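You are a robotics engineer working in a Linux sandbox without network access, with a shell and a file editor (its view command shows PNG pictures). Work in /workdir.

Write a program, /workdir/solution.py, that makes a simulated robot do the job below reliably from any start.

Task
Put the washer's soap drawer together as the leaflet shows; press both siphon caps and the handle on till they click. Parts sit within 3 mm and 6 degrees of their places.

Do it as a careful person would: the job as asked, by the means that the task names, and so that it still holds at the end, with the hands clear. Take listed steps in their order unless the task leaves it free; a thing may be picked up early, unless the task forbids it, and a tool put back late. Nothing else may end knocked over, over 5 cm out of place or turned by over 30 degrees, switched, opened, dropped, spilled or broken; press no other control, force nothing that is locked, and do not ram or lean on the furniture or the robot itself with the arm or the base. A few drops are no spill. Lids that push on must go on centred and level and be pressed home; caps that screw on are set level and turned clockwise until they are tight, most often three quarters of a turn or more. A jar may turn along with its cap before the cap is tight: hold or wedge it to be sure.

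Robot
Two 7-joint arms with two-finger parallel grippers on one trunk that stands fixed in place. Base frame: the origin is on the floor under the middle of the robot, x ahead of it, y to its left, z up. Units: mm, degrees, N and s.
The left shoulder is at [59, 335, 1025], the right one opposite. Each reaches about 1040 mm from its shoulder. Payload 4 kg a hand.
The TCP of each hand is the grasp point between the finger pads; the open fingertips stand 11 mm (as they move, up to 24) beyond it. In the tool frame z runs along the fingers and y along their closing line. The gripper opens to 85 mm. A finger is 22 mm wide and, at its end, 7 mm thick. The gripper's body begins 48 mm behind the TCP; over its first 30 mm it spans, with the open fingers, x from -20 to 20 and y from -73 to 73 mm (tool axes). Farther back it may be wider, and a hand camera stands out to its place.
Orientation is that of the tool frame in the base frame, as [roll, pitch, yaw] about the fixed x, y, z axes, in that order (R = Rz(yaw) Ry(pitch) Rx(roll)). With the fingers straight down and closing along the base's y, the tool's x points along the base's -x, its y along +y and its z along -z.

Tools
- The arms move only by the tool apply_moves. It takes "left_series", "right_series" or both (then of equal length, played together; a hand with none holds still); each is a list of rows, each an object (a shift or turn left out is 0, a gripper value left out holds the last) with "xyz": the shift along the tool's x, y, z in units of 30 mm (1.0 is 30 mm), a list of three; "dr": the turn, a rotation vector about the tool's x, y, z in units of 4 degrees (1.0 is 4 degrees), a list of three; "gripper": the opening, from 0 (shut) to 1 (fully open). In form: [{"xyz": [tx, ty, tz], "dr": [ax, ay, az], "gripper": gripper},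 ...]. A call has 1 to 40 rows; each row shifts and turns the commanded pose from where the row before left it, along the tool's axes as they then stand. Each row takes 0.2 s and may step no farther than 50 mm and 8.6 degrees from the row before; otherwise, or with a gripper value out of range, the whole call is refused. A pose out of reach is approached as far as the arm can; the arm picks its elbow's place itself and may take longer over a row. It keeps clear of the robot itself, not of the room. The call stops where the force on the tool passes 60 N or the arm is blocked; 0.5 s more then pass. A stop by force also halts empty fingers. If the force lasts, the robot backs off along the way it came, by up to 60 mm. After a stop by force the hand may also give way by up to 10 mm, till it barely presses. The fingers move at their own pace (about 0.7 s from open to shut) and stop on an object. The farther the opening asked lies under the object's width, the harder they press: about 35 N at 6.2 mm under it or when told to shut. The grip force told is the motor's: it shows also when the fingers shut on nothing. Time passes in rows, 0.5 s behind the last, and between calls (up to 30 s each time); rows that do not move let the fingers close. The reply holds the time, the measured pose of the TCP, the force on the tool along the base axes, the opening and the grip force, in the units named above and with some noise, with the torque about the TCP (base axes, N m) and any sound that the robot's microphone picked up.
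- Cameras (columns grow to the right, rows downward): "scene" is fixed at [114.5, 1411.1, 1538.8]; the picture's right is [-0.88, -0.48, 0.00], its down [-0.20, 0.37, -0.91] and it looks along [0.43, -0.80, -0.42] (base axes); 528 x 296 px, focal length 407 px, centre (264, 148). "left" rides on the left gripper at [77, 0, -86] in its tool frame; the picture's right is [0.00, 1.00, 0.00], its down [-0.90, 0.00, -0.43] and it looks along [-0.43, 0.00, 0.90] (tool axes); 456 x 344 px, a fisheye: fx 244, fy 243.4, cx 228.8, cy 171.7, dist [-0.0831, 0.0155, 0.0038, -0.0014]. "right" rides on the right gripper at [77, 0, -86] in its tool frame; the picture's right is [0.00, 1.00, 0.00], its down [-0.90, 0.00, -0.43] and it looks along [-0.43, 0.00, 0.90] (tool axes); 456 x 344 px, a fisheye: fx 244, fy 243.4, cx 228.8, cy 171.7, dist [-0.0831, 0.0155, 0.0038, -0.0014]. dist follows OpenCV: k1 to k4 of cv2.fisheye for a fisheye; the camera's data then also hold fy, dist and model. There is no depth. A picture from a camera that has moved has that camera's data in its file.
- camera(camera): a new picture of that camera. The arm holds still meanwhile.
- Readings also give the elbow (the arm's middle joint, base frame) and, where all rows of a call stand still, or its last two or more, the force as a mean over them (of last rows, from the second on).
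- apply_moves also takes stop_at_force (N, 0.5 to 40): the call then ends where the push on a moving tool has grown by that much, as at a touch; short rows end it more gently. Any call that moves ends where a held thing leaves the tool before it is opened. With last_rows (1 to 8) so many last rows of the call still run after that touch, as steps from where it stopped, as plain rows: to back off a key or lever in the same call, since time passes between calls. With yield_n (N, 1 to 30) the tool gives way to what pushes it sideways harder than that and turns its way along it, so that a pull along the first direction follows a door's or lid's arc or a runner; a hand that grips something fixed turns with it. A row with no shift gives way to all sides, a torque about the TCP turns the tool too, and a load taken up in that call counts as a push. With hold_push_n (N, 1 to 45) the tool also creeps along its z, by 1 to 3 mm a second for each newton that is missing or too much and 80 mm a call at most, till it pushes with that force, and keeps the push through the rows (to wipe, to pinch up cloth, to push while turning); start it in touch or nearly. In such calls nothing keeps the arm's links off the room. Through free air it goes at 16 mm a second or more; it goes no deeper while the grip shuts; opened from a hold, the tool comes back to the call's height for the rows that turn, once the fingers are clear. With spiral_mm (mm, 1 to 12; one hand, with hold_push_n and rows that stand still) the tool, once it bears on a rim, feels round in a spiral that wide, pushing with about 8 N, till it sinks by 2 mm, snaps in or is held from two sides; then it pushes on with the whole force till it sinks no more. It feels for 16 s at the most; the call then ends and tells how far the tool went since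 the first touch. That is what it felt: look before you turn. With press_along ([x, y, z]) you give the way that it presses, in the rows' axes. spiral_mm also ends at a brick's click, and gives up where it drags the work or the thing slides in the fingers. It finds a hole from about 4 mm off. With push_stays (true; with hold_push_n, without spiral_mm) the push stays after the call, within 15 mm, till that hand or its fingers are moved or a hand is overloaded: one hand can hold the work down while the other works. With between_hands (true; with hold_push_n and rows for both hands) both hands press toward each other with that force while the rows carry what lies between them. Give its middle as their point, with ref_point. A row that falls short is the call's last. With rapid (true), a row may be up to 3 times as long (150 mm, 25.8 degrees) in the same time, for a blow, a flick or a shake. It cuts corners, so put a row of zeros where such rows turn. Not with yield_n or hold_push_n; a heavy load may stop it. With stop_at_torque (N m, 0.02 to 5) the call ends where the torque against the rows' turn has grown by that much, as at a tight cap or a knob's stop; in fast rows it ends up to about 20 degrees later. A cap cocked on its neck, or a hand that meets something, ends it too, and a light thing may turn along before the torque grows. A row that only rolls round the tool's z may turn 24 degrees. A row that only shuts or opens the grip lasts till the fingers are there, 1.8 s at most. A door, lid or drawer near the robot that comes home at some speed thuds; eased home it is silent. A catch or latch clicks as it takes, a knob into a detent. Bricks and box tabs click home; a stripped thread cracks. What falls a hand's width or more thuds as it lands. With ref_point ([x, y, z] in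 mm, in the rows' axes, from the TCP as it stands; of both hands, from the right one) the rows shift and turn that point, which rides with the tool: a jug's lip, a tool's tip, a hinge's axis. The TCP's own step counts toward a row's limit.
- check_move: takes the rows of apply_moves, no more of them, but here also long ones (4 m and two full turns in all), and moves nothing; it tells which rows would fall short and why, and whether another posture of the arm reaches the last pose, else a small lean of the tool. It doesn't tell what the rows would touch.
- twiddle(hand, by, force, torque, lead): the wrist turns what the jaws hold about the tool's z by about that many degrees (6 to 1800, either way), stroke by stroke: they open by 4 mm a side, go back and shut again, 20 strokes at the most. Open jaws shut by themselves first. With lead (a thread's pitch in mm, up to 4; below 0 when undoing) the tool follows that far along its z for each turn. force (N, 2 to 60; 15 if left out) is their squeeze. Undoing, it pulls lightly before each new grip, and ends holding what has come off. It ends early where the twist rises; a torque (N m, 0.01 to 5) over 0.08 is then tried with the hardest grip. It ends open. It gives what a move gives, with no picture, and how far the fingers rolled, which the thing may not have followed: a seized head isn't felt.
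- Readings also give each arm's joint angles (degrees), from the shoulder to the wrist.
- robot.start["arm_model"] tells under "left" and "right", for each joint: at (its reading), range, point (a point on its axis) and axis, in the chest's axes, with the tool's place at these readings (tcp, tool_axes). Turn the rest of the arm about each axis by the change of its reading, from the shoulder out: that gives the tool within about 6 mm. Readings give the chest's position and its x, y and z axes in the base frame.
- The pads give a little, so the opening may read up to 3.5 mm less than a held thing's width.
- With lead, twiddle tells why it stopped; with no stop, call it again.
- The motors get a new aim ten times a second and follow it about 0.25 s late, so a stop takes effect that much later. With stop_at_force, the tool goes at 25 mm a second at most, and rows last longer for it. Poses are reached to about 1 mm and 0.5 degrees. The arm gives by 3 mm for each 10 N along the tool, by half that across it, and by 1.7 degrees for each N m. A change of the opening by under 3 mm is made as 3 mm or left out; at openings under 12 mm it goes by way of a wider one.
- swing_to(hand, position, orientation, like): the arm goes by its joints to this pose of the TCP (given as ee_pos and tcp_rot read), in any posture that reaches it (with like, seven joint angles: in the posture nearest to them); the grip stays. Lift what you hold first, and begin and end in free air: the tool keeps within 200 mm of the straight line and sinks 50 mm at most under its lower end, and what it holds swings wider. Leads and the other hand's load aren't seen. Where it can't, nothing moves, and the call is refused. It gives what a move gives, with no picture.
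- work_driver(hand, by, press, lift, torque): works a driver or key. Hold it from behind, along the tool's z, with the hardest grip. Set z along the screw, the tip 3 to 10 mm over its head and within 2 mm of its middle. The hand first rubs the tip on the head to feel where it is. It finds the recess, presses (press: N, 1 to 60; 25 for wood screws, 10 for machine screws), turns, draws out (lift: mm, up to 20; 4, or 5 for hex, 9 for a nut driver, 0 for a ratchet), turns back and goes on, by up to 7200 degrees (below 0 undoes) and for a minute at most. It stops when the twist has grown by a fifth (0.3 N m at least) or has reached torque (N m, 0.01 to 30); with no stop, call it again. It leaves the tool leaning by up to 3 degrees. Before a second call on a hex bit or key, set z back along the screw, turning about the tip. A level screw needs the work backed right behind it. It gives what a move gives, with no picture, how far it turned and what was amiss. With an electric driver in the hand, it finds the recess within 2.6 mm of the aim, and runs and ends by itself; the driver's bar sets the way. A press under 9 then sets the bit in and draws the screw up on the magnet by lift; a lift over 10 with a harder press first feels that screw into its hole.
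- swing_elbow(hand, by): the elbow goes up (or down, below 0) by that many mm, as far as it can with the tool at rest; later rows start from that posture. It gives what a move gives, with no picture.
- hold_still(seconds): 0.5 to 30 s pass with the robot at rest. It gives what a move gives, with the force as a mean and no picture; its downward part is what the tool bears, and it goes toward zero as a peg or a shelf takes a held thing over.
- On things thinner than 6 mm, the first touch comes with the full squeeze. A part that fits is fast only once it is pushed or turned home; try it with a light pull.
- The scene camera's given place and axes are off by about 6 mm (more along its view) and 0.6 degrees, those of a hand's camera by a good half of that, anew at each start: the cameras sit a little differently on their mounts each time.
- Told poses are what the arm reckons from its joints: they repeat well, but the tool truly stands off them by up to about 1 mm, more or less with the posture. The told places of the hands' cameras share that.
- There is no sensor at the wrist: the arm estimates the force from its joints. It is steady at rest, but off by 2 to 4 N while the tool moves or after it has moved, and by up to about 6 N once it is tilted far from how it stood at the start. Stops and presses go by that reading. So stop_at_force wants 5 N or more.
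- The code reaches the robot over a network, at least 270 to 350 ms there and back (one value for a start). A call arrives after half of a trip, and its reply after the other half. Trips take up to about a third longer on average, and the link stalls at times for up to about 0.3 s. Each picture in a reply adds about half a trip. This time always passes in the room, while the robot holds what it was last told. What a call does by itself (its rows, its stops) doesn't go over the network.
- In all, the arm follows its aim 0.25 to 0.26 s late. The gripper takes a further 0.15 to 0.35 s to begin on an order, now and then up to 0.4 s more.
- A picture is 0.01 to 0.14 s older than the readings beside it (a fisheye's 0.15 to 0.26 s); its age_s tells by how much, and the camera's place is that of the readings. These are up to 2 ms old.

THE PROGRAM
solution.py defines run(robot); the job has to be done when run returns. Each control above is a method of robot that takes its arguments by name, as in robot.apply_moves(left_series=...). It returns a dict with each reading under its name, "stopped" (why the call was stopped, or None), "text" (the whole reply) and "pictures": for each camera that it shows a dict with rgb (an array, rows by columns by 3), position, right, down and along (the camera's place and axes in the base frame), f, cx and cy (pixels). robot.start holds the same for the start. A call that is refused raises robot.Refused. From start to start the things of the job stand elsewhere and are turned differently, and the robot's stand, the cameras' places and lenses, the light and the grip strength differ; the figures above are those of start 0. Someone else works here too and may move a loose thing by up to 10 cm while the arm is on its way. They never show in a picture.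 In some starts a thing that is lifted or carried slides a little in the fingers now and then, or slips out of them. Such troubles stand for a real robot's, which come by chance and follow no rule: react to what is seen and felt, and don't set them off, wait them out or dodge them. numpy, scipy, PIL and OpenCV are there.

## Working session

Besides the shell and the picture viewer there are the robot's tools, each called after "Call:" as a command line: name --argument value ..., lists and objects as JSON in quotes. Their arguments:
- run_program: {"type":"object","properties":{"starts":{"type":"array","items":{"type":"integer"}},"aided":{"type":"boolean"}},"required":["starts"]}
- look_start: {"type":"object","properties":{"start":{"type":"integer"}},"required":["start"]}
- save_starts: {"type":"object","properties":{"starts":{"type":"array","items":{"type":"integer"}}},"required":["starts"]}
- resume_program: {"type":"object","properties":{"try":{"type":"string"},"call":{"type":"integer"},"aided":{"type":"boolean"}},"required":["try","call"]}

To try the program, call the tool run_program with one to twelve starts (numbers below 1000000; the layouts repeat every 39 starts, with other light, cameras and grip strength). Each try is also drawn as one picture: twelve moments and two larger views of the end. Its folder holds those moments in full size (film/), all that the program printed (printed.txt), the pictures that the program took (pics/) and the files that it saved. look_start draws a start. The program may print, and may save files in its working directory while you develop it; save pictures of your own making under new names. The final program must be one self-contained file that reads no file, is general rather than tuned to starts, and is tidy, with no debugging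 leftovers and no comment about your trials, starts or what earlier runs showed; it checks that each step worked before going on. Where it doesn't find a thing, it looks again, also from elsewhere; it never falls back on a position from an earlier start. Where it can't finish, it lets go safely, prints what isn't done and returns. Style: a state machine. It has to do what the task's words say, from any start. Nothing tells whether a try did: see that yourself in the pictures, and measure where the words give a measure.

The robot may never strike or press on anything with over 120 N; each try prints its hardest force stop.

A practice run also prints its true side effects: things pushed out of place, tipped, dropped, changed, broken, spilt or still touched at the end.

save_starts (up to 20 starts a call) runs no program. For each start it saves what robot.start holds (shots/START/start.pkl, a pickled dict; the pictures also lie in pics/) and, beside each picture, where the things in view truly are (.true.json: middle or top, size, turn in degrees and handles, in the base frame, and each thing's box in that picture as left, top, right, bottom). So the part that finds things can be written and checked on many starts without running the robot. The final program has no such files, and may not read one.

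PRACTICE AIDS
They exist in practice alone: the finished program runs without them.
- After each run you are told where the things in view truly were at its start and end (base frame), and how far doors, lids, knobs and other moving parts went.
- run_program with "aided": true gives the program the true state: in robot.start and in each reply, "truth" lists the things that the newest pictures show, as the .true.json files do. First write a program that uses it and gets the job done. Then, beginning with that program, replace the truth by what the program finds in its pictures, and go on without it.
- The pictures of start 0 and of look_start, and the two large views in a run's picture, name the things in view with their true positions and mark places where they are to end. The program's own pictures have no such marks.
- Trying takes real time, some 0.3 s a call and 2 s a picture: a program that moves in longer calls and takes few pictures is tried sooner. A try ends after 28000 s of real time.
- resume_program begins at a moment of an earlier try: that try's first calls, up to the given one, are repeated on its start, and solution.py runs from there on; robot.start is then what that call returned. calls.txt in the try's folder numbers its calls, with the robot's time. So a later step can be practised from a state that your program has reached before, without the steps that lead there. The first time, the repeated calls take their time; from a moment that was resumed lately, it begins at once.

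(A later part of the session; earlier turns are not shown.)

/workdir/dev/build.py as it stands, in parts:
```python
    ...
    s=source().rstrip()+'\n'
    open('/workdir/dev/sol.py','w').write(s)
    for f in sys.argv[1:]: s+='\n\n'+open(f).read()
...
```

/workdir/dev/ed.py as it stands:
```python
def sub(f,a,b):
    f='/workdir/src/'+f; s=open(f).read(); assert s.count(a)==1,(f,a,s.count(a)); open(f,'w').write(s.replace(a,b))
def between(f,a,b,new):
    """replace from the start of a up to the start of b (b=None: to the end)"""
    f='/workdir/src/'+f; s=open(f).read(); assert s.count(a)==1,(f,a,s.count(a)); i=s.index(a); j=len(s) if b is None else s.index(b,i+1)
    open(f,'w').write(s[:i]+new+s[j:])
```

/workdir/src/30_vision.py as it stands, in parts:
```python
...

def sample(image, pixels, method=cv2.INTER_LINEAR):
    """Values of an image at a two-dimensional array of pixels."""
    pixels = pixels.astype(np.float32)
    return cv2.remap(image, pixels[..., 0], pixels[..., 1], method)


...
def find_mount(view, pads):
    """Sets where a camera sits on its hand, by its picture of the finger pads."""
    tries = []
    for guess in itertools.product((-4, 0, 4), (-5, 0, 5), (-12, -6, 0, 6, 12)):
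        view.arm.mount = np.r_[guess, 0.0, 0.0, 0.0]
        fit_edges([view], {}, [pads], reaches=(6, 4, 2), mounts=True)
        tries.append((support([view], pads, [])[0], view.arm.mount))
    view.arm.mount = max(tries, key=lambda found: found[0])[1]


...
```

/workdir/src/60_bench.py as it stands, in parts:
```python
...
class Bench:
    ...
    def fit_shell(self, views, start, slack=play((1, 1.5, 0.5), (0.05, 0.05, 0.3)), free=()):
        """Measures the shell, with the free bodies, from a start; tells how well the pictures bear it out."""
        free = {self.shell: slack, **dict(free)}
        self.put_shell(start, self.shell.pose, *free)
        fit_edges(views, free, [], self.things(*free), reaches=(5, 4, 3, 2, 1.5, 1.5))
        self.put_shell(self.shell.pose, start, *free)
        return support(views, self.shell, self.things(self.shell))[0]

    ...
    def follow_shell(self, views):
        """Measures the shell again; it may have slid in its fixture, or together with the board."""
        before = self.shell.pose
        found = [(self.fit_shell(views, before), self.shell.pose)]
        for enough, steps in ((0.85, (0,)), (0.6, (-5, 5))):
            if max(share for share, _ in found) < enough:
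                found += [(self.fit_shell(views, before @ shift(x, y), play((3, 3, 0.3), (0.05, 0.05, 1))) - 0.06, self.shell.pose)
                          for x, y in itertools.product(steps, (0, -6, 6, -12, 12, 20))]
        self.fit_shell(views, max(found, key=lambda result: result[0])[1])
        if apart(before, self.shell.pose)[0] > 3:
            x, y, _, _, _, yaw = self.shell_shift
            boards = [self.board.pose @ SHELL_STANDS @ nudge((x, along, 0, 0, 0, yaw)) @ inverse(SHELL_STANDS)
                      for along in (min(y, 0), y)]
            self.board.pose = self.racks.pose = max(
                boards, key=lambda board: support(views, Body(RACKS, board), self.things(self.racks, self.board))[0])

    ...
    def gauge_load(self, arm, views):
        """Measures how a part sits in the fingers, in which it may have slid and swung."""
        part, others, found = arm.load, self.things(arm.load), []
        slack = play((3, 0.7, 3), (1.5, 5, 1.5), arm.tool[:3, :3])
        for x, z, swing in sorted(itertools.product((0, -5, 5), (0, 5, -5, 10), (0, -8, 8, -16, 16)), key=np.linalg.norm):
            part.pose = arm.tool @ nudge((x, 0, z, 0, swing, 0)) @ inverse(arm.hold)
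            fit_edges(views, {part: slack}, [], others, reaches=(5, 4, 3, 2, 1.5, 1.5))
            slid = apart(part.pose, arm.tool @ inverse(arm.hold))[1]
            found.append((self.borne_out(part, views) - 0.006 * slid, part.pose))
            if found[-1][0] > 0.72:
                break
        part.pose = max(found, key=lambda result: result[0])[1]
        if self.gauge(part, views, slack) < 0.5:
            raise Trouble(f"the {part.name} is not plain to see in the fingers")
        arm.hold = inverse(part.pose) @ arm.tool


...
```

```bash
cd /workdir; cat src/70_plans.py; sed -n '/^BOARD\|^# .*the kit\|^FLOOR/,$p' src/20_shapes.py | head -120
```

```text
# ------------------------------------------------------------------ choosing a grip

Plan = namedtuple("Plan", "arm grip gap place final onward", defaults=[None])
FINGER_GAP, APPROACH, STAND_OFF = 5.0, 40.0, 55.0
PUSHING_GAP, PUSHING_LEANS = 4.0, [(X, 0)] + list(itertools.product((X, Y), (-15, 15, -30, 30)))
ANY_WAY_UP = nudge(np.hstack([np.zeros((4000, 3)), Rotation.random(4000, random_state=3).as_rotvec(degrees=True)]))


def open_hand(grip, gap):
    return hand_shape(round(min(grip.width + 2 * gap, FULL_OPENING)))


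def finger_room(bench, part, place, grip, gap):
    """The room that the hand has round a part that stands at a place; 0 if it touches the ground."""
    hull, tool = open_hand(grip, gap).hull, place @ grip.hold
    points = carry(tool, hull)
    if abs(tool[2, 1]) > 0.85 or clearance(points, [bench.board, bench.table], 1.0) < 0.8:
        return 0.0
    points = np.vstack([points] + [carry(above(tool, height), hull[::2]) for height in (APPROACH / 2, APPROACH)])
    return clearance(points, bench.obstacles(part, bench.board, bench.table), 8.0)


def ease(arm, tools, stations=(np.eye(4), shift(z=60)), steepest=62):
    """What it costs to work at these tool poses; it is infinite where the arm cannot."""
    slack = np.min([arm.slack(station @ tools) for station in stations], axis=0)
    tilt = np.degrees(np.arccos(np.clip(-tools[..., 2, 2], -1, 1)))
    cost = 0.6 * np.maximum(22 - slack, 0) + (tilt / 15) ** 2 + 0.02 * arm.trespass(tools)
    return np.where((slack > 0) & (tilt < steepest), cost, np.inf)


class Planner:
    """Finds the shortest way for a part from where it lies to its place."""

    def __init__(self, bench, part):
        self.bench, self.part = bench, part

    def room_here(self, grip):
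        """The room that the hand has for a grip on the part, and the gap to leave on either side."""
        room = finger_room(self.bench, self.part, self.part.pose, grip, FINGER_GAP)
        if room > FINGER_GAP / 2:
            return room, FINGER_GAP
        return min(finger_room(self.bench, self.part, self.part.pose, grip, FINGER_GAP / 2), FINGER_GAP / 2), FINGER_GAP / 2

    def costs_here(self, arm, grips):
        whims = self.bench.random.uniform(0, 5 * self.bench.unrest, len(grips))
        return ease(arm, self.part.pose @ np.array([grip.hold for grip in grips])) + [grip.cost for grip in grips] + whims

    def pairings(self, grips, places, extras, final):
        """Plans that take the part to one of the places in one grip, the cheapest first."""
        room_here = lru_cache(None)(lambda g: self.room_here(grips[g]))
        room_there = lru_cache(None)(
            lambda p, g: finger_room(self.bench, self.part, places[p], grips[g], 0 if final else FINGER_GAP))

        def cramped(arm, p, g):
            if room_here(g)[0] > 1.2 and room_there(p, g) > (0.5 if final else 1.2):
                return 4 * (16 - room_here(g)[0] - room_there(p, g))
            return None

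        choices, stations = [], self.part.stations() if final else (np.eye(4), shift(z=60))
        for arm in self.bench.arms:
            costs = self.costs_here(arm, grips)
            for g in np.flatnonzero(np.isfinite(costs)):
                totals = costs[g] + extras + ease(arm, places @ grips[g].hold, stations)
                choices += [(totals[p], arm, p, g) for p in np.flatnonzero(np.isfinite(totals))]
        for arm, p, g in cheapest_first(choices, cramped, 1000):
            yield Plan(arm, grips[g], room_here(g)[1], places[p], final)

    def direct(self):
        places = self.part.place @ np.array(self.part.twins)
        return next(self.pairings(self.part.grips(), places, np.zeros(len(places)), True), None)

    def free_spots(self):
        """The middles of the emptiest patches in each half of the board, and the room that they have."""
        bench = self.bench
        points = bench.patch(0, 0, 8, BOARD.high[0] - 40, BOARD.high[1] - 40, 25)
        bodies = bench.things(self.part, bench.board, bench.table) + [Body(PANEL, bench.shell.pose @ shift(0, 155))]
        room = np.min([body.shape.distance(carry(inverse(body.pose), points)) for body in bodies], axis=0)
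        for side in (-1, 1) * 4:
            best = np.argmax(room * (side * (points[:, 1] - bench.board.pose[1, 3]) > 0))
            if room[best] > 22:
                yield points[best], room[best]
            room[np.linalg.norm(points - points[best], axis=1) < 45] = 0

    def shifts(self):
        """Plans that put the part down on a free patch of the board."""
        bench, part, choices = self.bench, self.part, []
        others = bench.things(part, bench.board, bench.table)
        for (spot, room), yaw, (rest, cost) in itertools.product(self.free_spots(), range(0, 360, 30), part.set_downs()):
            place = pose(spot) @ turn(Z, yaw) @ rest @ pose(-part.shape.middle)
            place[2, 3] += bench.board.pose[2, 3] - carry(place, part.shape.hull)[:, 2].min()
            if clearance(carry(place, part.shape.hull), others) > 10:
                choices.append((place, cost + 0.2 * max(60 - room, 0)))
        return self.pairings(part.loose_grips(), *map(np.array, zip(*choices)), False) if choices else iter(())

    def by_stops(self, stops):
        """The first move of a way with so many stops on the board."""
        part, start, tried = self.part, self.part.pose, set()
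        if not stops:
            return self.direct() or (self.hand_over() if part.passes else None)
        for plan in self.shifts():
            if plan.place.tobytes() not in tried:
                tried.add(plan.place.tobytes())
                part.pose = plan.place
                onward = part.topples() or any(self.by_stops(fewer) for fewer in range(stops))
                part.pose = start
                if onward:
                    return plan
                if len(tried) > 4 * stops ** 3:
                    break
        return None

    def meeting(self, giver, first, taker, second):
        """Where in the air both hands can hold the part with these grips, or None."""
        bench, part, giving = self.bench, self.part, Body(open_hand(first, FINGER_GAP), first.hold)
        taking = open_hand(second, FINGER_GAP).hull
        if any(clearance(carry(second.hold @ shift(z=-back), taking), [giving], 31) < room
               for back, room in ((0, 5), (20, 5), (STAND_OFF, 20))):
            return None
        choices = []
        for (spot, room), height in itertools.product(itertools.islice(self.free_spots(), 4), (90, 140)):
            places = pose(spot + height * Z) @ ANY_WAY_UP @ pose(-part.shape.middle)
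            tools = [places @ first.hold, places @ second.hold]
            spread = giver.side * (giver.joints(tools[0])[0] - taker.joints(tools[1])[0])[:, 1]
            costs = (ease(giver, tools[0], steepest=95) + ease(taker, tools[1], steepest=95)
                     + 0.1 * (height - room - spread) + np.where(spread > 220, 0, np.inf))
            choices += [(costs[k], places[k]) for k in np.argsort(costs)[:12] if np.isfinite(costs[k])]
        points = np.vstack([part.shape.hull, carry(first.hold, giving.shape.hull), carry(second.hold, taking)])[::3]
        clear = (place for _, place in sorted(choices, key=lambda choice: choice[0])
                 if clearance(carry(place, points), bench.obstacles(part), 30) > 25)
        return next(clear, None)

    def hand_over(self):
        """A plan that picks the part up anyhow and passes it to the other hand."""
        bench, part, grips = self.bench, self.part, self.part.loose_grips()
        endings = sorted(((ease(arm, part.place @ twin @ grip.hold, part.stations()) + grip.cost,
                           Plan(arm, grip, FINGER_GAP, part.place @ twin, True))
                          for arm, twin, grip in itertools.product(bench.arms, part.twins, part.grips())),
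                         key=lambda ending: ending[0])
        endings = [plan for cost, plan in endings[:60]
                   if np.isfinite(cost) and finger_room(bench, part, plan.place, plan.grip, 0) > 1.2]
        choices = [(cost, arm, grip) for arm in bench.arms
                   for cost, grip in zip(self.costs_here(arm, grips), grips) if np.isfinite(cost)]

        def cramped(arm, grip):
            room = self.room_here(grip)[0]
            return 3 * (8 - room) if room > 1.2 else None

        for giver, grip in cheapest_first(choices, cramped, 24):
            for ending in [plan for plan in endings if plan.arm is not giver][:16]:
                place = self.meeting(giver, grip, ending.arm, ending.grip)
                if place is not None:
                    return Plan(giver, grip, self.room_here(grip)[1], place, False, ending)
        return None

    def best(self):
        return self.by_stops(0) or self.by_stops(1) or self.by_stops(2)

    def openness(self, places):
        """How far the part's middle would be from other things and from the edges of the board."""
        bench, middles = self.bench, (places @ np.r_[self.part.shape.middle, 1])[:, :3]
        rooms = [body.shape.distance(carry(inverse(body.pose), middles)) + (body is bench.racks) * 45
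                 for body in bench.things(self.part, bench.board, bench.table)]
        inside = (BOARD.high[:2] - np.abs(carry(inverse(bench.board.pose), middles)[:, :2])).min(1)
        return np.minimum(np.min(rooms + [1.5 * inside + 35], axis=0), 95)

    def pushers(self, way, length, ground):
        """Poses of the shut fingers just behind the part, from which they can push it along the ground."""
        part, hull, across = self.part, hand_shape(0).hull, np.cross(Z, way)
        points = carry(part.pose, part.shape.hull)
        points = points[np.abs((points - part.middle) @ across) < 9]
        rear = part.middle + way * ((points - part.middle) @ way).min()
        level = ground.level(rear + np.arange(-20, length, 3)[:, None] * way + np.array([-12, 0, 12])[:, None, None] * across) + 1.2
        points = points[points[:, 2] > level + 1.5]
        for (axis, lean), yaw in itertools.product(PUSHING_LEANS if len(points) else (), range(0, 360, 90)):
            tool = frame_of(part.middle, -Z, across) @ turn(axis, lean) @ turn(Z, yaw)
            tool[2, 3] += level - carry(tool, hull)[:, 2].min()
            fingers = carry(tool, hull)
            fingers = fingers[fingers[:, 2] < points[:, 2].max() + 2]
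            tool[:3, 3] += way * ((points @ way).min() - (fingers @ way).max() - PUSHING_GAP) + across * (
                (part.middle - fingers.mean(0)) @ across)
            yield Grip(inverse(part.pose) @ tool, 0, 0.3 * abs(lean))

    def shove(self):
        """A plan that pushes the part out into the open with the shut fingers, or None."""
        bench, part, choices = self.bench, self.part, []
        ground, lengths = bench.ground(part), np.arange(5, 120, 5)
        for way in map(heading, range(0, 360, 15)):
            places = np.array([pose(way * length) @ part.pose for length in lengths])
            free = np.cumprod(ground.lifts(part.shape, places)[0] < 1.5) * (lengths >= 20)
            costs = np.where(free, 0.15 * lengths - self.openness(places), np.inf)
            best = costs.argmin()
            grips = list(self.pushers(way, lengths[best], ground)) if free.any() else []
            for arm in bench.arms if grips else ():
                choices += [(cost + costs[best], arm, grip, places[best])
                            for cost, grip in zip(self.costs_here(arm, grips), grips) if np.isfinite(cost)]

        def cramped(arm, grip, place):
            start = part.pose @ grip.hold
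            way_in = np.vstack([carry(above(start, height), hand_shape(0).hull) for height in (0, 12, 25, APPROACH)])
            room = min(finger_room(bench, part, part.pose, grip, 0), clearance(way_in, [part]))
            for step in blend(part.pose, place, 15):
                room = min(room, finger_room(bench, part, step, grip, 0)) if room > 1.2 else room
            return 5 * (PUSHING_GAP - room) if room > 1.2 and arm.slack([place @ grip.hold])[0] > 0 else None

        return next((Plan(arm, grip, 0, place, False) for arm, grip, place in cheapest_first(choices, cramped, 30)), None)

    def prod(self):
        """A plan to push the part home with the shut fingers."""
        return next(self.pairings(self.part.prods(), self.part.pose[None], np.zeros(1), False), None)


# ------------------------------------------------------------------ the drawings of the kit
# The board's frame lies in the middle of its top, with the leaflet toward +x and the drawer's
# front toward +y.  The frames of the parts lie in the middle of their feet.

NEAR_SLOTS, FAR_SLOTS, ROW = (20, -50), (40, -85), 34
POSTS = ((-ROW, 50), (-ROW, -15))
FLOOR, RIM, POST_TOP = 4.0, 56.0, 30.0
CAP_LENGTH, CAP_RADIUS = 38.0, 11.0
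HOLE_HEIGHT, PEG_LENGTH = 45.0, 7.0
PLATE_RACKS = ((-15, -290), (85, -210), (-15, -210), (85, -290))

BOARD = Shape([(-140, 140, -340, 340, -10, 0)], spacing=6)
TABLE = Shape([(-155, 360, -385, 385, -40, -10)], spacing=20)
SURROUNDS = Shape(mirrored([(-155, 900, 530, 900, -40, 170)], 1), spacing=100)
RACKS = Shape(
    [box for x, y in PLATE_RACKS for box in cheeks(x, y, 40, 2.5, 8.5, (0, 12))]
    + [box for y in (-35, 65) for box in cheeks(-100, y, 30, 2.5, 8.5, (0, 12), along=1)]
    + [box for x in (-15, 115) for box in cheeks(x, 304, 24, 4.5, 10.5, (0, 14))]
    + [box for y in (-90, 50) for box in cheeks(55, y, 40, 70.5, 76.5, (0, 12), along=1)]
    + cheeks(60, 210, 94, 4, 12, (0, 10)) + [(*span, 206, 214, 0, 10) for span in ((13, 21), (29, 91), (99, 107))]
    + [(25, 85, -146.5, -140.5, 0, 12)])
SHEET = Shape([(0, 4, -210, 210, 0, 305)], spacing=8)
LEAFLET = Shape([(-3, 6, -213, 213, -3, 308)] + [(x, x + 56, -213, 213, 0.58 * x, 0.58 * x + 40) for x in (0, 56, 112)], spacing=8)
LEAFLET_STANDS = shift(163, 0, -10) @ turn(Y, 30)
SHELL = Shape(
    mirrored([(66, 70, -120, 120, 0, RIM)], 0) + mirrored([(-70, 70, 116, 120, 0, RIM)], 1)
    + [(-70, 70, -120, 120, 0, FLOOR), (-35, 35, 120, 124.5, 0, 54), (-45, 45, 124.5, 128, 0, 54),
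       (-51, 51, 120, 128, 0, 4)]
    + [box for y in NEAR_SLOTS for box in cheeks(-63, y, 6, 2.5, 5.5, (FLOOR, 48))]
    + [box for y in FAR_SLOTS for box in cheeks(63, y, 6, 2.5, 5.5, (FLOOR, 48))]
    + [box for y in (-113, 113) for box in cheeks(0, y, 6, 2.5, 5.5, (FLOOR, 48), along=1)],
    rods=[(x, y, FLOOR, POST_TOP, 4.2) for x, y in POSTS])
SHELL_STANDS = shift(55, -20)
CAP = Shape(rods=[(0, 0, 0, CAP_LENGTH - 2, CAP_RADIUS), (0, 0, CAP_LENGTH - 2, CAP_LENGTH, CAP_RADIUS - 1.8)])
LONG_DIVIDER = Shape(
    [(-115.5, 115.5, -2, 2, 0, 52), (-33, 3, -2, 2, 52, 70)]
    + [box for x in NEAR_SLOTS for box in cheeks(x, 5, 6, 2.5, 5.5, (2, 45), along=1)]
    + [box for x in FAR_SLOTS for box in cheeks(x, -5, 6, 2.5, 5.5, (2, 45), along=1)])
TAB = (-12.5, 12.5, -2, 2, 48, 68)
PLATE = Shape([(-31.3, 31.3, -2, 2, 0, 48), TAB], spacing=2.5)
SIEVE = Shape([(-31.3, 31.3, -2, 2, 0, 7), TAB, (-31.3, 31.3, -2, 2, 41, 48)] + mirrored([(23.5, 31.3, -2, 2, 7, 41)], 0),
              spacing=2.5)
COVER = Shape([(-47, 47, -35, 35, 6, 9), (-29.5, -3, -5.5, 5.5, 9, 26)] + mirrored([(42.5, 45.5, -30.5, 30.5, 0, 6)], 0)
              + mirrored([(-45.5, 45.5, 27.5, 30.5, 0, 6)], 1), holes=[((22, 0, 9), Z, 16), ((22, 0, 6), -Z, 16)])
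PANEL = Shape(
    [(-80, 80, -4, 4, 0, 80)] + mirrored([(45.5, 51, -12, -4, 4, 52), (38, 51, -12, -8.5, 4, 52)], 0),
    holes=[((x, 4, HOLE_HEIGHT), Y, 3.5) for x in (-35, 35)])
HANDLE = Shape([(-50, 50, -8, 8, 21, 35)], spacing=2.5, rounding=2.7,
               rods=[rod for x in (-35, 35) for rod in ((x, 0, PEG_LENGTH, 21, 7), (x, 0, 0, PEG_LENGTH, 2.8))])


# ------------------------------------------------------------------ the hand, in its tool frame

FULL_OPENING = 85.0
EYE = pose((77, 0, -86), np.column_stack([Y, heading(180, -25.5), heading(180, 64.5)]))
JAWS = Shape([(-11, 11, -30, 30, 0, 20)], spacing=7)
OPEN_PADS = Lines(mirrored([(-11.1, 8.4, 42.7, 42.7, 10.2, 10.2), (-11.1, -11.1, 42.7, 42.7, -25, 10.2),
                            (8.4, 8.4, 42.8, 51.3, 10.2, 10.2), (8.4, 8.4, 45.9, 45.9, -25, 10.2)], 1))


def fingertip(opening):
    """How far the fingertips stand beyond the TCP."""
    return np.sqrt(57.0 ** 2 - (opening / 2 - 6.5) ** 2) - 33.0


@lru_cache(maxsize=None)
def hand_shape(opening):
    half, tip = opening / 2, fingertip(opening)
    knuckle, crank = np.array([half + 25, tip - 50]), np.array([56 + opening / 7, -64 - opening * 0.28])
    boxes = [(-11, 11, half, half + 7.5, tip - 37.5, tip), (-8, 8, half, half + 13, tip - 38, tip - 5),
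             (-14, 14, half + 2, half + 17, tip - 50, tip - 37), (-14, 14, half + 2, half + 26, tip - 55, tip - 42)]
    for share in np.linspace(0, 1, 6):
        y, z = knuckle + (crank - knuckle) * share
        boxes.append((-14, 14, y - 7, y + 7, z - 7, z + 7))
        y, z = (half + 10) * (1 - share) + 13 * share, (tip - 55) * (1 - share) - 80 * share
        boxes.append((-19, 19, y - 7, y + 7, z - 7, z + 7))
    return Shape(mirrored(boxes, 1) + [(-20, 20, -28, 28, -70, -48), (-20, 20, -44, 44, -100, -62),
                                       (-59, -30, -16, 16, -122, -79), (62, 99, -17, 17, -115, -79),
                                       (35, 65, -17, 17, -126, -100), (35, 84, -47, 47, -168, -141)],
                 rods=[(0, 0, -320, -98, 42)], spacing=6)
```

```bash
cd /workdir/dev; cat > /tmp/e.py <<'EOF'
import sys; sys.path.insert(0,'/workdir/dev')
from ed import *
sub('30_vision.py','''def sample(image, pixels''','''def best_of(results):
    """The best of some results that are given as (merit, what was found)."""
    return max(results, key=lambda result: result[0])


def sample(image, pixels''')
sub('30_vision.py',"max(tries, key=lambda found: found[0])[1]","best_of(tries)[1]")
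sub('60_bench.py',"self.fit_shell(views, max(found, key=lambda result: result[0])[1])","self.fit_shell(views, best_of(found)[1])")
sub('60_bench.py',"part.pose = max(found, key=lambda result: result[0])[1]","part.pose = best_of(found)[1]")
sub('60_bench.py',"if max(share for share, _ in found) < enough:","if best_of(found)[0] < enough:")
EOF
python3 /tmp/e.py; cat build.py; python3 build.py trace.py; python3 -c "
import ast;ast.parse(open('/workdir/solution.py').read())"; grep -n "inspect" /workdir/solution.py; pgrep -fa t_handle; cat ../tmp/h0
```

```text
import glob,sys
def source(): return ''.join(open(f).read() for f in sorted(glob.glob('/workdir/src/*.py')))
if __name__=='__main__':
    s=source().rstrip()+'\n'
    open('/workdir/dev/sol.py','w').write(s)
    for f in sys.argv[1:]: s+='\n\n'+open(f).read()
    open('/workdir/solution.py','w').write(s)
022_start0 12 True [ 92. 363.   1.] [0.7 1.  1.5] [0.0, 0.57, 0.57, 0.45, 0.3, 0.47, 0.45, 0.46, 0.49, 0.46, 0.46, 0.49, 0.5] 13
022_start0 122 True [ 92. 363.   1.] [-0.2  1.1  0. ] [0.0, 0.61, 0.6, 0.45, 0.46, 0.44, 0.44, 0.64, 0.32, 0.4, 0.47, 0.31, 0.43] 14
022_start12 12 True [ 14. 220.   8.] [0.3 0.9 0. ] [0.0, 0.85, 0.85, 0.84, 0.85, 0.56, 0.56] 10
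022_start12 116 True [ 56. 128.  12.] [0.3 1.8 1. ] [0.0, 0.51, 0.62, 0.6, 0.49, 0.42, 0.65, 0.64, 0.67, 0.65, 0.65, 0.56, 0.53] 23
022_start12 126 True [ 56. 128.  12.] [-0.3  5.6  7.4] [0.0, 0.46, 0.55, 0.39, 0.56, 0.31, 0.49, 0.47, 0.59, 0.49, 0.42, 0.42, 0.33] 21
022_start12 136 True [ 56. 128.  12.] [1.2 9.  6.4] [0.0, 0.57, 0.63, 0.56, 0.63, 0.67, 0.63, 0.63, 0.47, 0.63, 0.4, 0.47, 0.36] 27
022_start17 12 True [ 21. 205.  18.] [-0.7  0.3 -0.5] [0.0, 0.85, 0.84, 0.84, 0.84, 0.84, 0.56] 18
022_start22 12 True [-63.  -8.   8.] [-0.7 -0.2 -0.5] [0.0, 0.63, 0.81, 0.81, 0.62, 0.61, 0.62] 13
```

Call:
run_program --starts '[39,40,42,44,46,48,57,58,59,60,61,62]' --aided true

```text
start 39: the program ran to its end; ended at 1333 s after 545 calls; force stops 0; side effects: none; picture: runs/043_start39/film.png
truly, at the start (base frame, mm): long divider middle [528.0, 80.0, 785.0], turned -90.0 degrees; short divider middle [713.0, -110.0, 784.0], turned -90.0 degrees; gel flap middle [713.0, -190.0, 784.0], turned -90.0 degrees; sieve middle [613.0, -110.0, 784.0], turned -90.0 degrees; short divider middle [613.0, -190.0, 784.0], turned -90.0 degrees; softener cover middle [526.0, 282.0, 763.0], turned -107.0 degrees; front panel middle [678.0, 400.0, 790.0], turned 180.0 degrees; siphon cap middle [507.0, -72.0, 761.0], turned 44.0 degrees; siphon cap middle [785.0, -229.0, 756.0], turned -40.0 degrees; drawer handle middle [720.0, 464.0, 751.0], turned 160.0 degrees; soap drawer job board middle [628.0, 100.0, 752.0], turned -90.0 degrees; soap drawer shell middle [683.0, 84.0, 778.0], turned -90.0 degrees
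truly, at the end (base frame, mm): long divider middle [683.0, 79.0, 789.0], turned -90.0 degrees; short divider middle [649.0, 99.0, 788.0], turned -90.0 degrees; gel flap middle [717.0, 119.0, 788.0], turned -90.0 degrees; sieve middle [717.0, -6.0, 788.0], turned -90.0 degrees; short divider middle [649.0, 29.0, 788.0], turned -91.0 degrees; softener cover middle [650.0, 149.0, 813.0], turned -90.0 degrees; front panel middle [683.0, 208.0, 790.0], turned 180.0 degrees; siphon cap middle [649.0, 64.0, 775.0], turned 154.0 degrees; siphon cap middle [649.0, 129.0, 775.0], turned -8.0 degrees; drawer handle middle [683.0, 226.0, 795.0], turned 180.0 degrees
back_out: the gel flap does not go in
The drawer is put together.

start 40: the program ran to its end; ended at 1130 s after 462 calls; force stops 0; side effects: none; picture: runs/043_start40/film.png
truly, at the start (base frame, mm): long divider middle [528.0, -70.0, 785.0], turned -90.0 degrees; short divider middle [713.0, -260.0, 784.0], turned -90.0 degrees; gel flap middle [713.0, -340.0, 784.0], turned -90.0 degrees; sieve middle [613.0, -260.0, 784.0], turned -90.0 degrees; short divider middle [613.0, -340.0, 784.0], turned -90.0 degrees; softener cover middle [543.0, 149.0, 763.0], turned -144.0 degrees; front panel middle [678.0, 250.0, 790.0], turned 180.0 degrees; siphon cap middle [568.0, 19.0, 761.0], turned -14.0 degrees; siphon cap middle [636.0, -417.0, 751.0], turned 21.0 degrees; drawer handle middle [737.0, 159.0, 758.0], turned 94.0 degrees; soap drawer job board middle [628.0, -50.0, 752.0], turned -90.0 degrees; soap drawer shell middle [683.0, -66.0, 778.0], turned -90.0 degrees; soap drawer leaflet middle [886.0, -66.0, 873.0], turned -90.0 degrees
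truly, at the end (base frame, mm): long divider middle [683.0, -72.0, 789.0], turned -90.0 degrees; short divider middle [649.0, -51.0, 788.0], turned -90.0 degrees; gel flap middle [717.0, -32.0, 788.0], turned -89.0 degrees; sieve middle [717.0, -156.0, 788.0], turned -89.0 degrees; short divider middle [649.0, -121.0, 788.0], turned -90.0 degrees; softener cover middle [649.0, -1.0, 813.0], turned -90.0 degrees; front panel middle [683.0, 58.0, 790.0], turned -180.0 degrees; siphon cap middle [649.0, -21.0, 775.0], turned 95.0 degrees; siphon cap middle [649.0, -86.0, 775.0], turned -119.0 degrees; drawer handle middle [683.0, 77.0, 795.0], turned -180.0 degrees
The drawer is put together.

start 42: the program ran to its end; ended at 1140 s after 451 calls; force stops 0; side effects: none; picture: runs/043_start42/film.png
truly, at the start (base frame, mm): long divider middle [528.0, -20.0, 785.0], turned -90.0 degrees; short divider middle [713.0, -210.0, 784.0], turned -90.0 degrees; gel flap middle [713.0, -290.0, 784.0], turned -90.0 degrees; sieve middle [613.0, -210.0, 784.0], turned -90.0 degrees; short divider middle [613.0, -290.0, 784.0], turned -90.0 degrees; softener cover middle [539.0, 190.0, 763.0], turned 68.0 degrees; front panel middle [678.0, 300.0, 790.0], turned -180.0 degrees; siphon cap middle [619.0, -360.0, 751.0], turned 2.0 degrees; siphon cap middle [673.0, -242.0, 761.0], turned -2.0 degrees; drawer handle middle [528.0, 344.0, 757.0], turned -167.0 degrees; soap drawer job board middle [628.0, 0.0, 752.0], turned -90.0 degrees; soap drawer shell middle [683.0, -16.0, 778.0], turned -90.0 degrees
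truly, at the end (base frame, mm): long divider middle [684.0, -21.0, 789.0], turned -90.0 degrees; short divider middle [650.0, -1.0, 788.0], turned -90.0 degrees; gel flap middle [718.0, 19.0, 788.0], turned -90.0 degrees; sieve middle [718.0, -106.0, 788.0], turned -90.0 degrees; short divider middle [650.0, -71.0, 788.0], turned -90.0 degrees; softener cover middle [650.0, 48.0, 813.0], turned -90.0 degrees; front panel middle [685.0, 108.0, 790.0], turned 180.0 degrees; siphon cap middle [650.0, -36.0, 775.0], turned 32.0 degrees; siphon cap middle [650.0, 29.0, 775.0], turned 167.0 degrees; drawer handle middle [685.0, 127.0, 795.0], turned 180.0 degrees
The drawer is put together.

start 44: the program ran to its end; ended at 1306 s after 509 calls; force stops 0; side effects: none; picture: runs/043_start44/film.png
truly, at the start (base frame, mm): long divider middle [378.0, 30.0, 785.0], turned -90.0 degrees; short divider middle [563.0, -160.0, 784.0], turned -90.0 degrees; gel flap middle [563.0, -240.0, 784.0], turned -90.0 degrees; sieve middle [463.0, -160.0, 784.0], turned -90.0 degrees; short divider middle [463.0, -240.0, 784.0], turned -90.0 degrees; softener cover middle [377.0, 238.0, 763.0], turned 22.0 degrees; front panel middle [528.0, 350.0, 790.0], turned 180.0 degrees; siphon cap middle [640.0, -275.0, 751.0], turned -68.0 degrees; siphon cap middle [524.0, -312.0, 751.0], turned 167.0 degrees; drawer handle middle [541.0, 199.0, 758.0], turned -9.0 degrees; soap drawer shell middle [533.0, 34.0, 778.0], turned -90.0 degrees; soap drawer job board middle [478.0, 50.0, 752.0], turned -90.0 degrees; soap drawer leaflet middle [738.0, 51.0, 873.0], turned -90.0 degrees
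truly, at the end (base frame, mm): long divider middle [533.0, 31.0, 789.0], turned -90.0 degrees; short divider middle [500.0, 51.0, 788.0], turned -90.0 degrees; gel flap middle [567.0, 71.0, 788.0], turned 90.0 degrees; sieve middle [567.0, -54.0, 788.0], turned -90.0 degrees; short divider middle [500.0, -19.0, 788.0], turned -89.0 degrees; softener cover middle [500.0, 100.0, 813.0], turned -90.0 degrees; front panel middle [533.0, 160.0, 790.0], turned -180.0 degrees; siphon cap middle [499.0, 16.0, 775.0], turned 60.0 degrees; siphon cap middle [499.0, 81.0, 775.0], turned 29.0 degrees; drawer handle middle [533.0, 178.0, 795.0], turned -180.0 degrees
The drawer is put together.

start 46: the program ran to its end; ended at 1137 s after 463 calls; force stops 0; side effects: none; picture: runs/043_start46/film.png
truly, at the start (base frame, mm): long divider middle [478.0, -70.0, 785.0], turned -90.0 degrees; short divider middle [663.0, -260.0, 784.0], turned -90.0 degrees; gel flap middle [663.0, -340.0, 784.0], turned -90.0 degrees; sieve middle [563.0, -260.0, 784.0], turned -90.0 degrees; short divider middle [563.0, -340.0, 784.0], turned -90.0 degrees; softener cover middle [521.0, 134.0, 763.0], turned 103.0 degrees; front panel middle [628.0, 250.0, 790.0], turned 180.0 degrees; siphon cap middle [599.0, -420.0, 751.0], turned -110.0 degrees; siphon cap middle [691.0, -413.0, 751.0], turned -9.0 degrees; drawer handle middle [525.0, -64.0, 758.0], turned -101.0 degrees; soap drawer job board middle [578.0, -50.0, 752.0], turned -90.0 degrees; soap drawer shell middle [633.0, -66.0, 778.0], turned -90.0 degrees
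truly, at the end (base frame, mm): long divider middle [633.0, -70.0, 789.0], turned -90.0 degrees; short divider middle [600.0, -50.0, 788.0], turned -90.0 degrees; gel flap middle [667.0, -30.0, 788.0], turned -90.0 degrees; sieve middle [668.0, -155.0, 788.0], turned -90.0 degrees; short divider middle [599.0, -121.0, 788.0], turned -90.0 degrees; softener cover middle [600.0, -1.0, 813.0], turned -90.0 degrees; front panel middle [634.0, 59.0, 790.0], turned -180.0 degrees; siphon cap middle [600.0, -21.0, 775.0], turned -151.0 degrees; siphon cap middle [600.0, -86.0, 775.0], turned -15.0 degrees; drawer handle middle [634.0, 77.0, 795.0], turned -180.0 degrees
The drawer is put together.

start 48: the program ran to its end; ended at 1379 s after 530 calls; force stops 0; side effects: none; picture: runs/043_start48/film.png
truly, at the start (base frame, mm): long divider middle [528.0, -120.0, 785.0], turned -90.0 degrees; short divider middle [713.0, -310.0, 784.0], turned -90.0 degrees; gel flap middle [713.0, -390.0, 784.0], turned -90.0 degrees; sieve middle [613.0, -310.0, 784.0], turned -90.0 degrees; short divider middle [613.0, -390.0, 784.0], turned -90.0 degrees; softener cover middle [532.0, 183.0, 763.0], turned 177.0 degrees; front panel middle [678.0, 200.0, 790.0], turned 180.0 degrees; siphon cap middle [687.0, -423.0, 761.0], turned 16.0 degrees; siphon cap middle [723.0, -358.0, 761.0], turned -159.0 degrees; drawer handle middle [716.0, 71.0, 758.0], turned 178.0 degrees; soap drawer job board middle [628.0, -100.0, 752.0], turned -90.0 degrees; soap drawer shell middle [683.0, -116.0, 778.0], turned -90.0 degrees
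truly, at the end (base frame, mm): long divider middle [683.0, -121.0, 789.0], turned -90.0 degrees; short divider middle [649.0, -101.0, 788.0], turned -90.0 degrees; gel flap middle [718.0, -81.0, 788.0], turned -90.0 degrees; sieve middle [718.0, -207.0, 788.0], turned -90.0 degrees; short divider middle [650.0, -171.0, 788.0], turned -90.0 degrees; softener cover middle [650.0, -51.0, 813.0], turned -90.0 degrees; front panel middle [683.0, 8.0, 790.0], turned -180.0 degrees; siphon cap middle [649.0, -71.0, 775.0], turned 1.0 degrees; siphon cap middle [650.0, -136.0, 775.0], turned -64.0 degrees; drawer handle middle [683.0, 27.0, 795.0], turned -180.0 degrees
set_down: the siphon cap left the fingers
back_out: the sieve does not go in
The drawer is put together.

start 57: the program ran to its end; ended at 1272 s after 480 calls; force stops 0; side effects: none; picture: runs/043_start57/film.png
truly, at the start (base frame, mm): long divider middle [328.0, 30.0, 785.0], turned -90.0 degrees; short divider middle [513.0, -160.0, 784.0], turned -90.0 degrees; gel flap middle [513.0, -240.0, 784.0], turned -90.0 degrees; sieve middle [413.0, -160.0, 784.0], turned -90.0 degrees; short divider middle [413.0, -240.0, 784.0], turned -90.0 degrees; softener cover middle [333.0, 276.0, 763.0], turned -90.0 degrees; front panel middle [478.0, 350.0, 790.0], turned 180.0 degrees; siphon cap middle [351.0, -212.0, 761.0], turned 131.0 degrees; siphon cap middle [547.0, -278.0, 761.0], turned -30.0 degrees; drawer handle middle [367.0, 71.0, 758.0], turned 86.0 degrees; soap drawer leaflet middle [682.0, 65.0, 873.0], turned -90.0 degrees; soap drawer shell middle [483.0, 34.0, 778.0], turned -90.0 degrees; soap drawer job board middle [428.0, 50.0, 752.0], turned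 -90.0 degrees
truly, at the end (base frame, mm): long divider middle [483.0, 29.0, 789.0], turned -90.0 degrees; short divider middle [450.0, 49.0, 788.0], turned -90.0 degrees; gel flap middle [517.0, 69.0, 788.0], turned -90.0 degrees; sieve middle [517.0, -56.0, 788.0], turned -90.0 degrees; short divider middle [450.0, -21.0, 788.0], turned -90.0 degrees; softener cover middle [450.0, 98.0, 813.0], turned -90.0 degrees; front panel middle [483.0, 158.0, 790.0], turned -180.0 degrees; siphon cap middle [449.0, 79.0, 775.0], turned 31.0 degrees; siphon cap middle [449.0, 14.0, 775.0], turned 41.0 degrees; drawer handle middle [483.0, 176.0, 795.0], turned -180.0 degrees
The drawer is put together.

start 58: the program ran to its end; ended at 1019 s after 375 calls; force stops 0; side effects: none; picture: runs/043_start58/film.png
truly, at the start (base frame, mm): long divider middle [478.0, -120.0, 785.0], turned -90.0 degrees; short divider middle [663.0, -310.0, 784.0], turned -90.0 degrees; gel flap middle [663.0, -390.0, 784.0], turned -90.0 degrees; sieve middle [563.0, -310.0, 784.0], turned -90.0 degrees; short divider middle [563.0, -390.0, 784.0], turned -90.0 degrees; softener cover middle [516.0, 81.0, 763.0], turned -124.0 degrees; front panel middle [628.0, 200.0, 790.0], turned 180.0 degrees; siphon cap middle [510.0, -473.0, 751.0], turned -134.0 degrees; siphon cap middle [573.0, -466.0, 751.0], turned -149.0 degrees; drawer handle middle [482.0, 202.0, 758.0], turned 115.0 degrees; soap drawer shell middle [633.0, -116.0, 778.0], turned -90.0 degrees; soap drawer job board middle [578.0, -100.0, 752.0], turned -90.0 degrees; soap drawer leaflet middle [835.0, -100.0, 873.0], turned -90.0 degrees
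truly, at the end (base frame, mm): long divider middle [633.0, -121.0, 789.0], turned -90.0 degrees; short divider middle [599.0, -101.0, 788.0], turned -90.0 degrees; gel flap middle [611.0, -286.0, 752.0], turned -13.0 degrees; sieve middle [667.0, -205.0, 788.0], turned -90.0 degrees; short divider middle [599.0, -171.0, 788.0], turned -90.0 degrees; softener cover middle [516.0, 81.0, 763.0], turned -124.0 degrees; front panel middle [628.0, 200.0, 790.0], turned 180.0 degrees; siphon cap middle [599.0, -71.0, 775.0], turned 156.0 degrees; siphon cap middle [599.0, -136.0, 775.0], turned 58.0 degrees; drawer handle middle [482.0, 202.0, 758.0], turned 115.0 degrees
aim: the gel flap left the fingers
choose_grip: there is no way to take the gel flap
choose_grip: there is no way to take the gel flap
choose_grip: there is no way to take the gel flap
choose_grip: there is no way to take the gel flap
choose_grip: there is no way to take the gel flap
choose_grip: there is no way to take the gel flap
choose_grip: there is no way to take the gel flap
choose_grip: there is no way to take the gel flap
choose_grip: there is no way to take the gel flap
Not done: gel flap, softener cover, front panel, handle

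start 59: the program ran to its end; ended at 1573 s after 509 calls; force stops 1, the hardest at 63 N; side effects: soapdrawer siphon0 on the floor; picture: runs/043_start59/film.png
truly, at the start (base frame, mm): long divider middle [328.0, 30.0, 785.0], turned -90.0 degrees; short divider middle [513.0, -160.0, 784.0], turned -90.0 degrees; gel flap middle [513.0, -240.0, 784.0], turned -90.0 degrees; sieve middle [413.0, -160.0, 784.0], turned -90.0 degrees; short divider middle [413.0, -240.0, 784.0], turned -90.0 degrees; softener cover middle [337.0, 259.0, 763.0], turned 158.0 degrees; front panel middle [478.0, 350.0, 790.0], turned 180.0 degrees; siphon cap middle [436.0, -287.0, 761.0], turned 97.0 degrees; siphon cap middle [538.0, -311.0, 751.0], turned -48.0 degrees; drawer handle middle [457.0, 237.0, 758.0], turned -35.0 degrees; soap drawer leaflet middle [686.0, 43.0, 873.0], turned -89.0 degrees; soap drawer shell middle [483.0, 34.0, 778.0], turned -90.0 degrees; soap drawer job board middle [428.0, 50.0, 752.0], turned -90.0 degrees
truly, at the end (base frame, mm): long divider middle [328.0, 30.0, 785.0], turned -90.0 degrees; short divider middle [513.0, -160.0, 784.0], turned -90.0 degrees; gel flap middle [513.0, -240.0, 784.0], turned -90.0 degrees; sieve middle [413.0, -160.0, 784.0], turned -90.0 degrees; short divider middle [413.0, -240.0, 784.0], turned -90.0 degrees; softener cover middle [337.0, 259.0, 763.0], turned 158.0 degrees; front panel middle [478.0, 350.0, 790.0], turned 180.0 degrees; siphon cap middle [449.0, 80.0, 775.0], turned -4.0 degrees; drawer handle middle [457.0, 237.0, 758.0], turned -35.0 degrees
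set_down: the siphon cap left the fingers
take_stock: the siphon cap is nowhere to be seen
take_stock: the siphon cap is nowhere to be seen
take_stock: the siphon cap is nowhere to be seen
take_stock: the siphon cap is nowhere to be seen
take_stock: the siphon cap is nowhere to be seen
take_stock: the siphon cap is nowhere to be seen
take_stock: the siphon cap is nowhere to be seen
take_stock: the siphon cap is nowhere to be seen
find: the left hand did not get to its place (stopped in row 21 (left hand): the force on the tool passed its limit at 63 N (the readings are from after the stop); the commanded pose is now the measured one)
Not done: siphon cap, long divider, short divider, short divider, sieve, gel flap, softener cover, front panel, handle

start 60: the program ran to its end; ended at 1210 s after 466 calls; force stops 0; side effects: none; picture: runs/043_start60/film.png
truly, at the start (base frame, mm): long divider middle [428.0, 30.0, 785.0], turned -90.0 degrees; short divider middle [613.0, -160.0, 784.0], turned -90.0 degrees; gel flap middle [613.0, -240.0, 784.0], turned -90.0 degrees; sieve middle [513.0, -160.0, 784.0], turned -90.0 degrees; short divider middle [513.0, -240.0, 784.0], turned -90.0 degrees; softener cover middle [483.0, 271.0, 763.0], turned 109.0 degrees; front panel middle [578.0, 350.0, 790.0], turned 180.0 degrees; siphon cap middle [445.0, -209.0, 761.0], turned -16.0 degrees; siphon cap middle [464.0, -322.0, 751.0], turned 174.0 degrees; drawer handle middle [610.0, 220.0, 758.0], turned -174.0 degrees; soap drawer shell middle [583.0, 34.0, 778.0], turned -90.0 degrees; soap drawer job board middle [528.0, 50.0, 752.0], turned -90.0 degrees; soap drawer leaflet middle [788.0, 37.0, 873.0], turned -88.0 degrees
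truly, at the end (base frame, mm): long divider middle [583.0, 29.0, 789.0], turned -90.0 degrees; short divider middle [549.0, 49.0, 788.0], turned 90.0 degrees; gel flap middle [617.0, 69.0, 788.0], turned 90.0 degrees; sieve middle [617.0, -55.0, 788.0], turned -90.0 degrees; short divider middle [550.0, -21.0, 788.0], turned -90.0 degrees; softener cover middle [549.0, 99.0, 813.0], turned -90.0 degrees; front panel middle [582.0, 158.0, 790.0], turned -180.0 degrees; siphon cap middle [549.0, 14.0, 775.0], turned 150.0 degrees; siphon cap middle [549.0, 79.0, 775.0], turned -61.0 degrees; drawer handle middle [582.0, 177.0, 795.0], turned -180.0 degrees
take: the front panel left the fingers
The drawer is put together.

start 61: the program ran to its end; ended at 1099 s after 437 calls; force stops 0; side effects: none; picture: runs/043_start61/film.png
truly, at the start (base frame, mm): long divider middle [378.0, -70.0, 785.0], turned -90.0 degrees; short divider middle [563.0, -260.0, 784.0], turned -90.0 degrees; gel flap middle [563.0, -340.0, 784.0], turned -90.0 degrees; sieve middle [463.0, -260.0, 784.0], turned -90.0 degrees; short divider middle [463.0, -340.0, 784.0], turned -90.0 degrees; softener cover middle [378.0, 100.0, 763.0], turned 8.0 degrees; front panel middle [528.0, 250.0, 790.0], turned 180.0 degrees; siphon cap middle [553.0, -389.0, 761.0], turned -90.0 degrees; siphon cap middle [450.0, -405.0, 756.0], turned -63.0 degrees; drawer handle middle [415.0, -58.0, 758.0], turned -85.0 degrees; soap drawer shell middle [533.0, -66.0, 778.0], turned -90.0 degrees; soap drawer job board middle [478.0, -50.0, 752.0], turned -90.0 degrees; soap drawer leaflet middle [735.0, -50.0, 873.0], turned -90.0 degrees
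truly, at the end (base frame, mm): long divider middle [534.0, -71.0, 789.0], turned -90.0 degrees; short divider middle [499.0, -51.0, 788.0], turned -90.0 degrees; gel flap middle [568.0, -31.0, 788.0], turned -90.0 degrees; sieve middle [568.0, -156.0, 788.0], turned -90.0 degrees; short divider middle [499.0, -121.0, 788.0], turned -90.0 degrees; softener cover middle [499.0, -2.0, 813.0], turned -90.0 degrees; front panel middle [533.0, 58.0, 790.0], turned -180.0 degrees; siphon cap middle [499.0, -86.0, 775.0], turned 89.0 degrees; siphon cap middle [499.0, -21.0, 775.0], turned 17.0 degrees; drawer handle middle [533.0, 76.0, 795.0], turned -180.0 degrees
The drawer is put together.

start 62: the program ran to its end; ended at 1264 s after 508 calls; force stops 0; side effects: none; picture: runs/043_start62/film.png
truly, at the start (base frame, mm): long divider middle [478.0, 30.0, 785.0], turned -90.0 degrees; short divider middle [663.0, -160.0, 784.0], turned -90.0 degrees; gel flap middle [663.0, -240.0, 784.0], turned -90.0 degrees; sieve middle [563.0, -160.0, 784.0], turned -90.0 degrees; short divider middle [563.0, -240.0, 784.0], turned -90.0 degrees; softener cover middle [515.0, 238.0, 763.0], turned 10.0 degrees; front panel middle [628.0, 350.0, 790.0], turned 180.0 degrees; siphon cap middle [500.0, -194.0, 761.0], turned -13.0 degrees; siphon cap middle [535.0, -119.0, 761.0], turned 76.0 degrees; drawer handle middle [710.0, 319.0, 758.0], turned 180.0 degrees; soap drawer job board middle [578.0, 50.0, 752.0], turned -90.0 degrees; soap drawer shell middle [633.0, 34.0, 778.0], turned -90.0 degrees; soap drawer leaflet middle [835.0, 50.0, 873.0], turned -90.0 degrees
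truly, at the end (base frame, mm): long divider middle [633.0, 29.0, 789.0], turned -90.0 degrees; short divider middle [600.0, 49.0, 788.0], turned -90.0 degrees; gel flap middle [667.0, 69.0, 788.0], turned -89.0 degrees; sieve middle [668.0, -56.0, 788.0], turned -90.0 degrees; short divider middle [600.0, -20.0, 788.0], turned -90.0 degrees; softener cover middle [599.0, 99.0, 813.0], turned -90.0 degrees; front panel middle [633.0, 159.0, 790.0], turned -180.0 degrees; siphon cap middle [599.0, 79.0, 775.0], turned -120.0 degrees; siphon cap middle [600.0, 14.0, 775.0], turned -78.0 degrees; drawer handle middle [633.0, 177.0, 795.0], turned -180.0 degrees
The drawer is put together.
```

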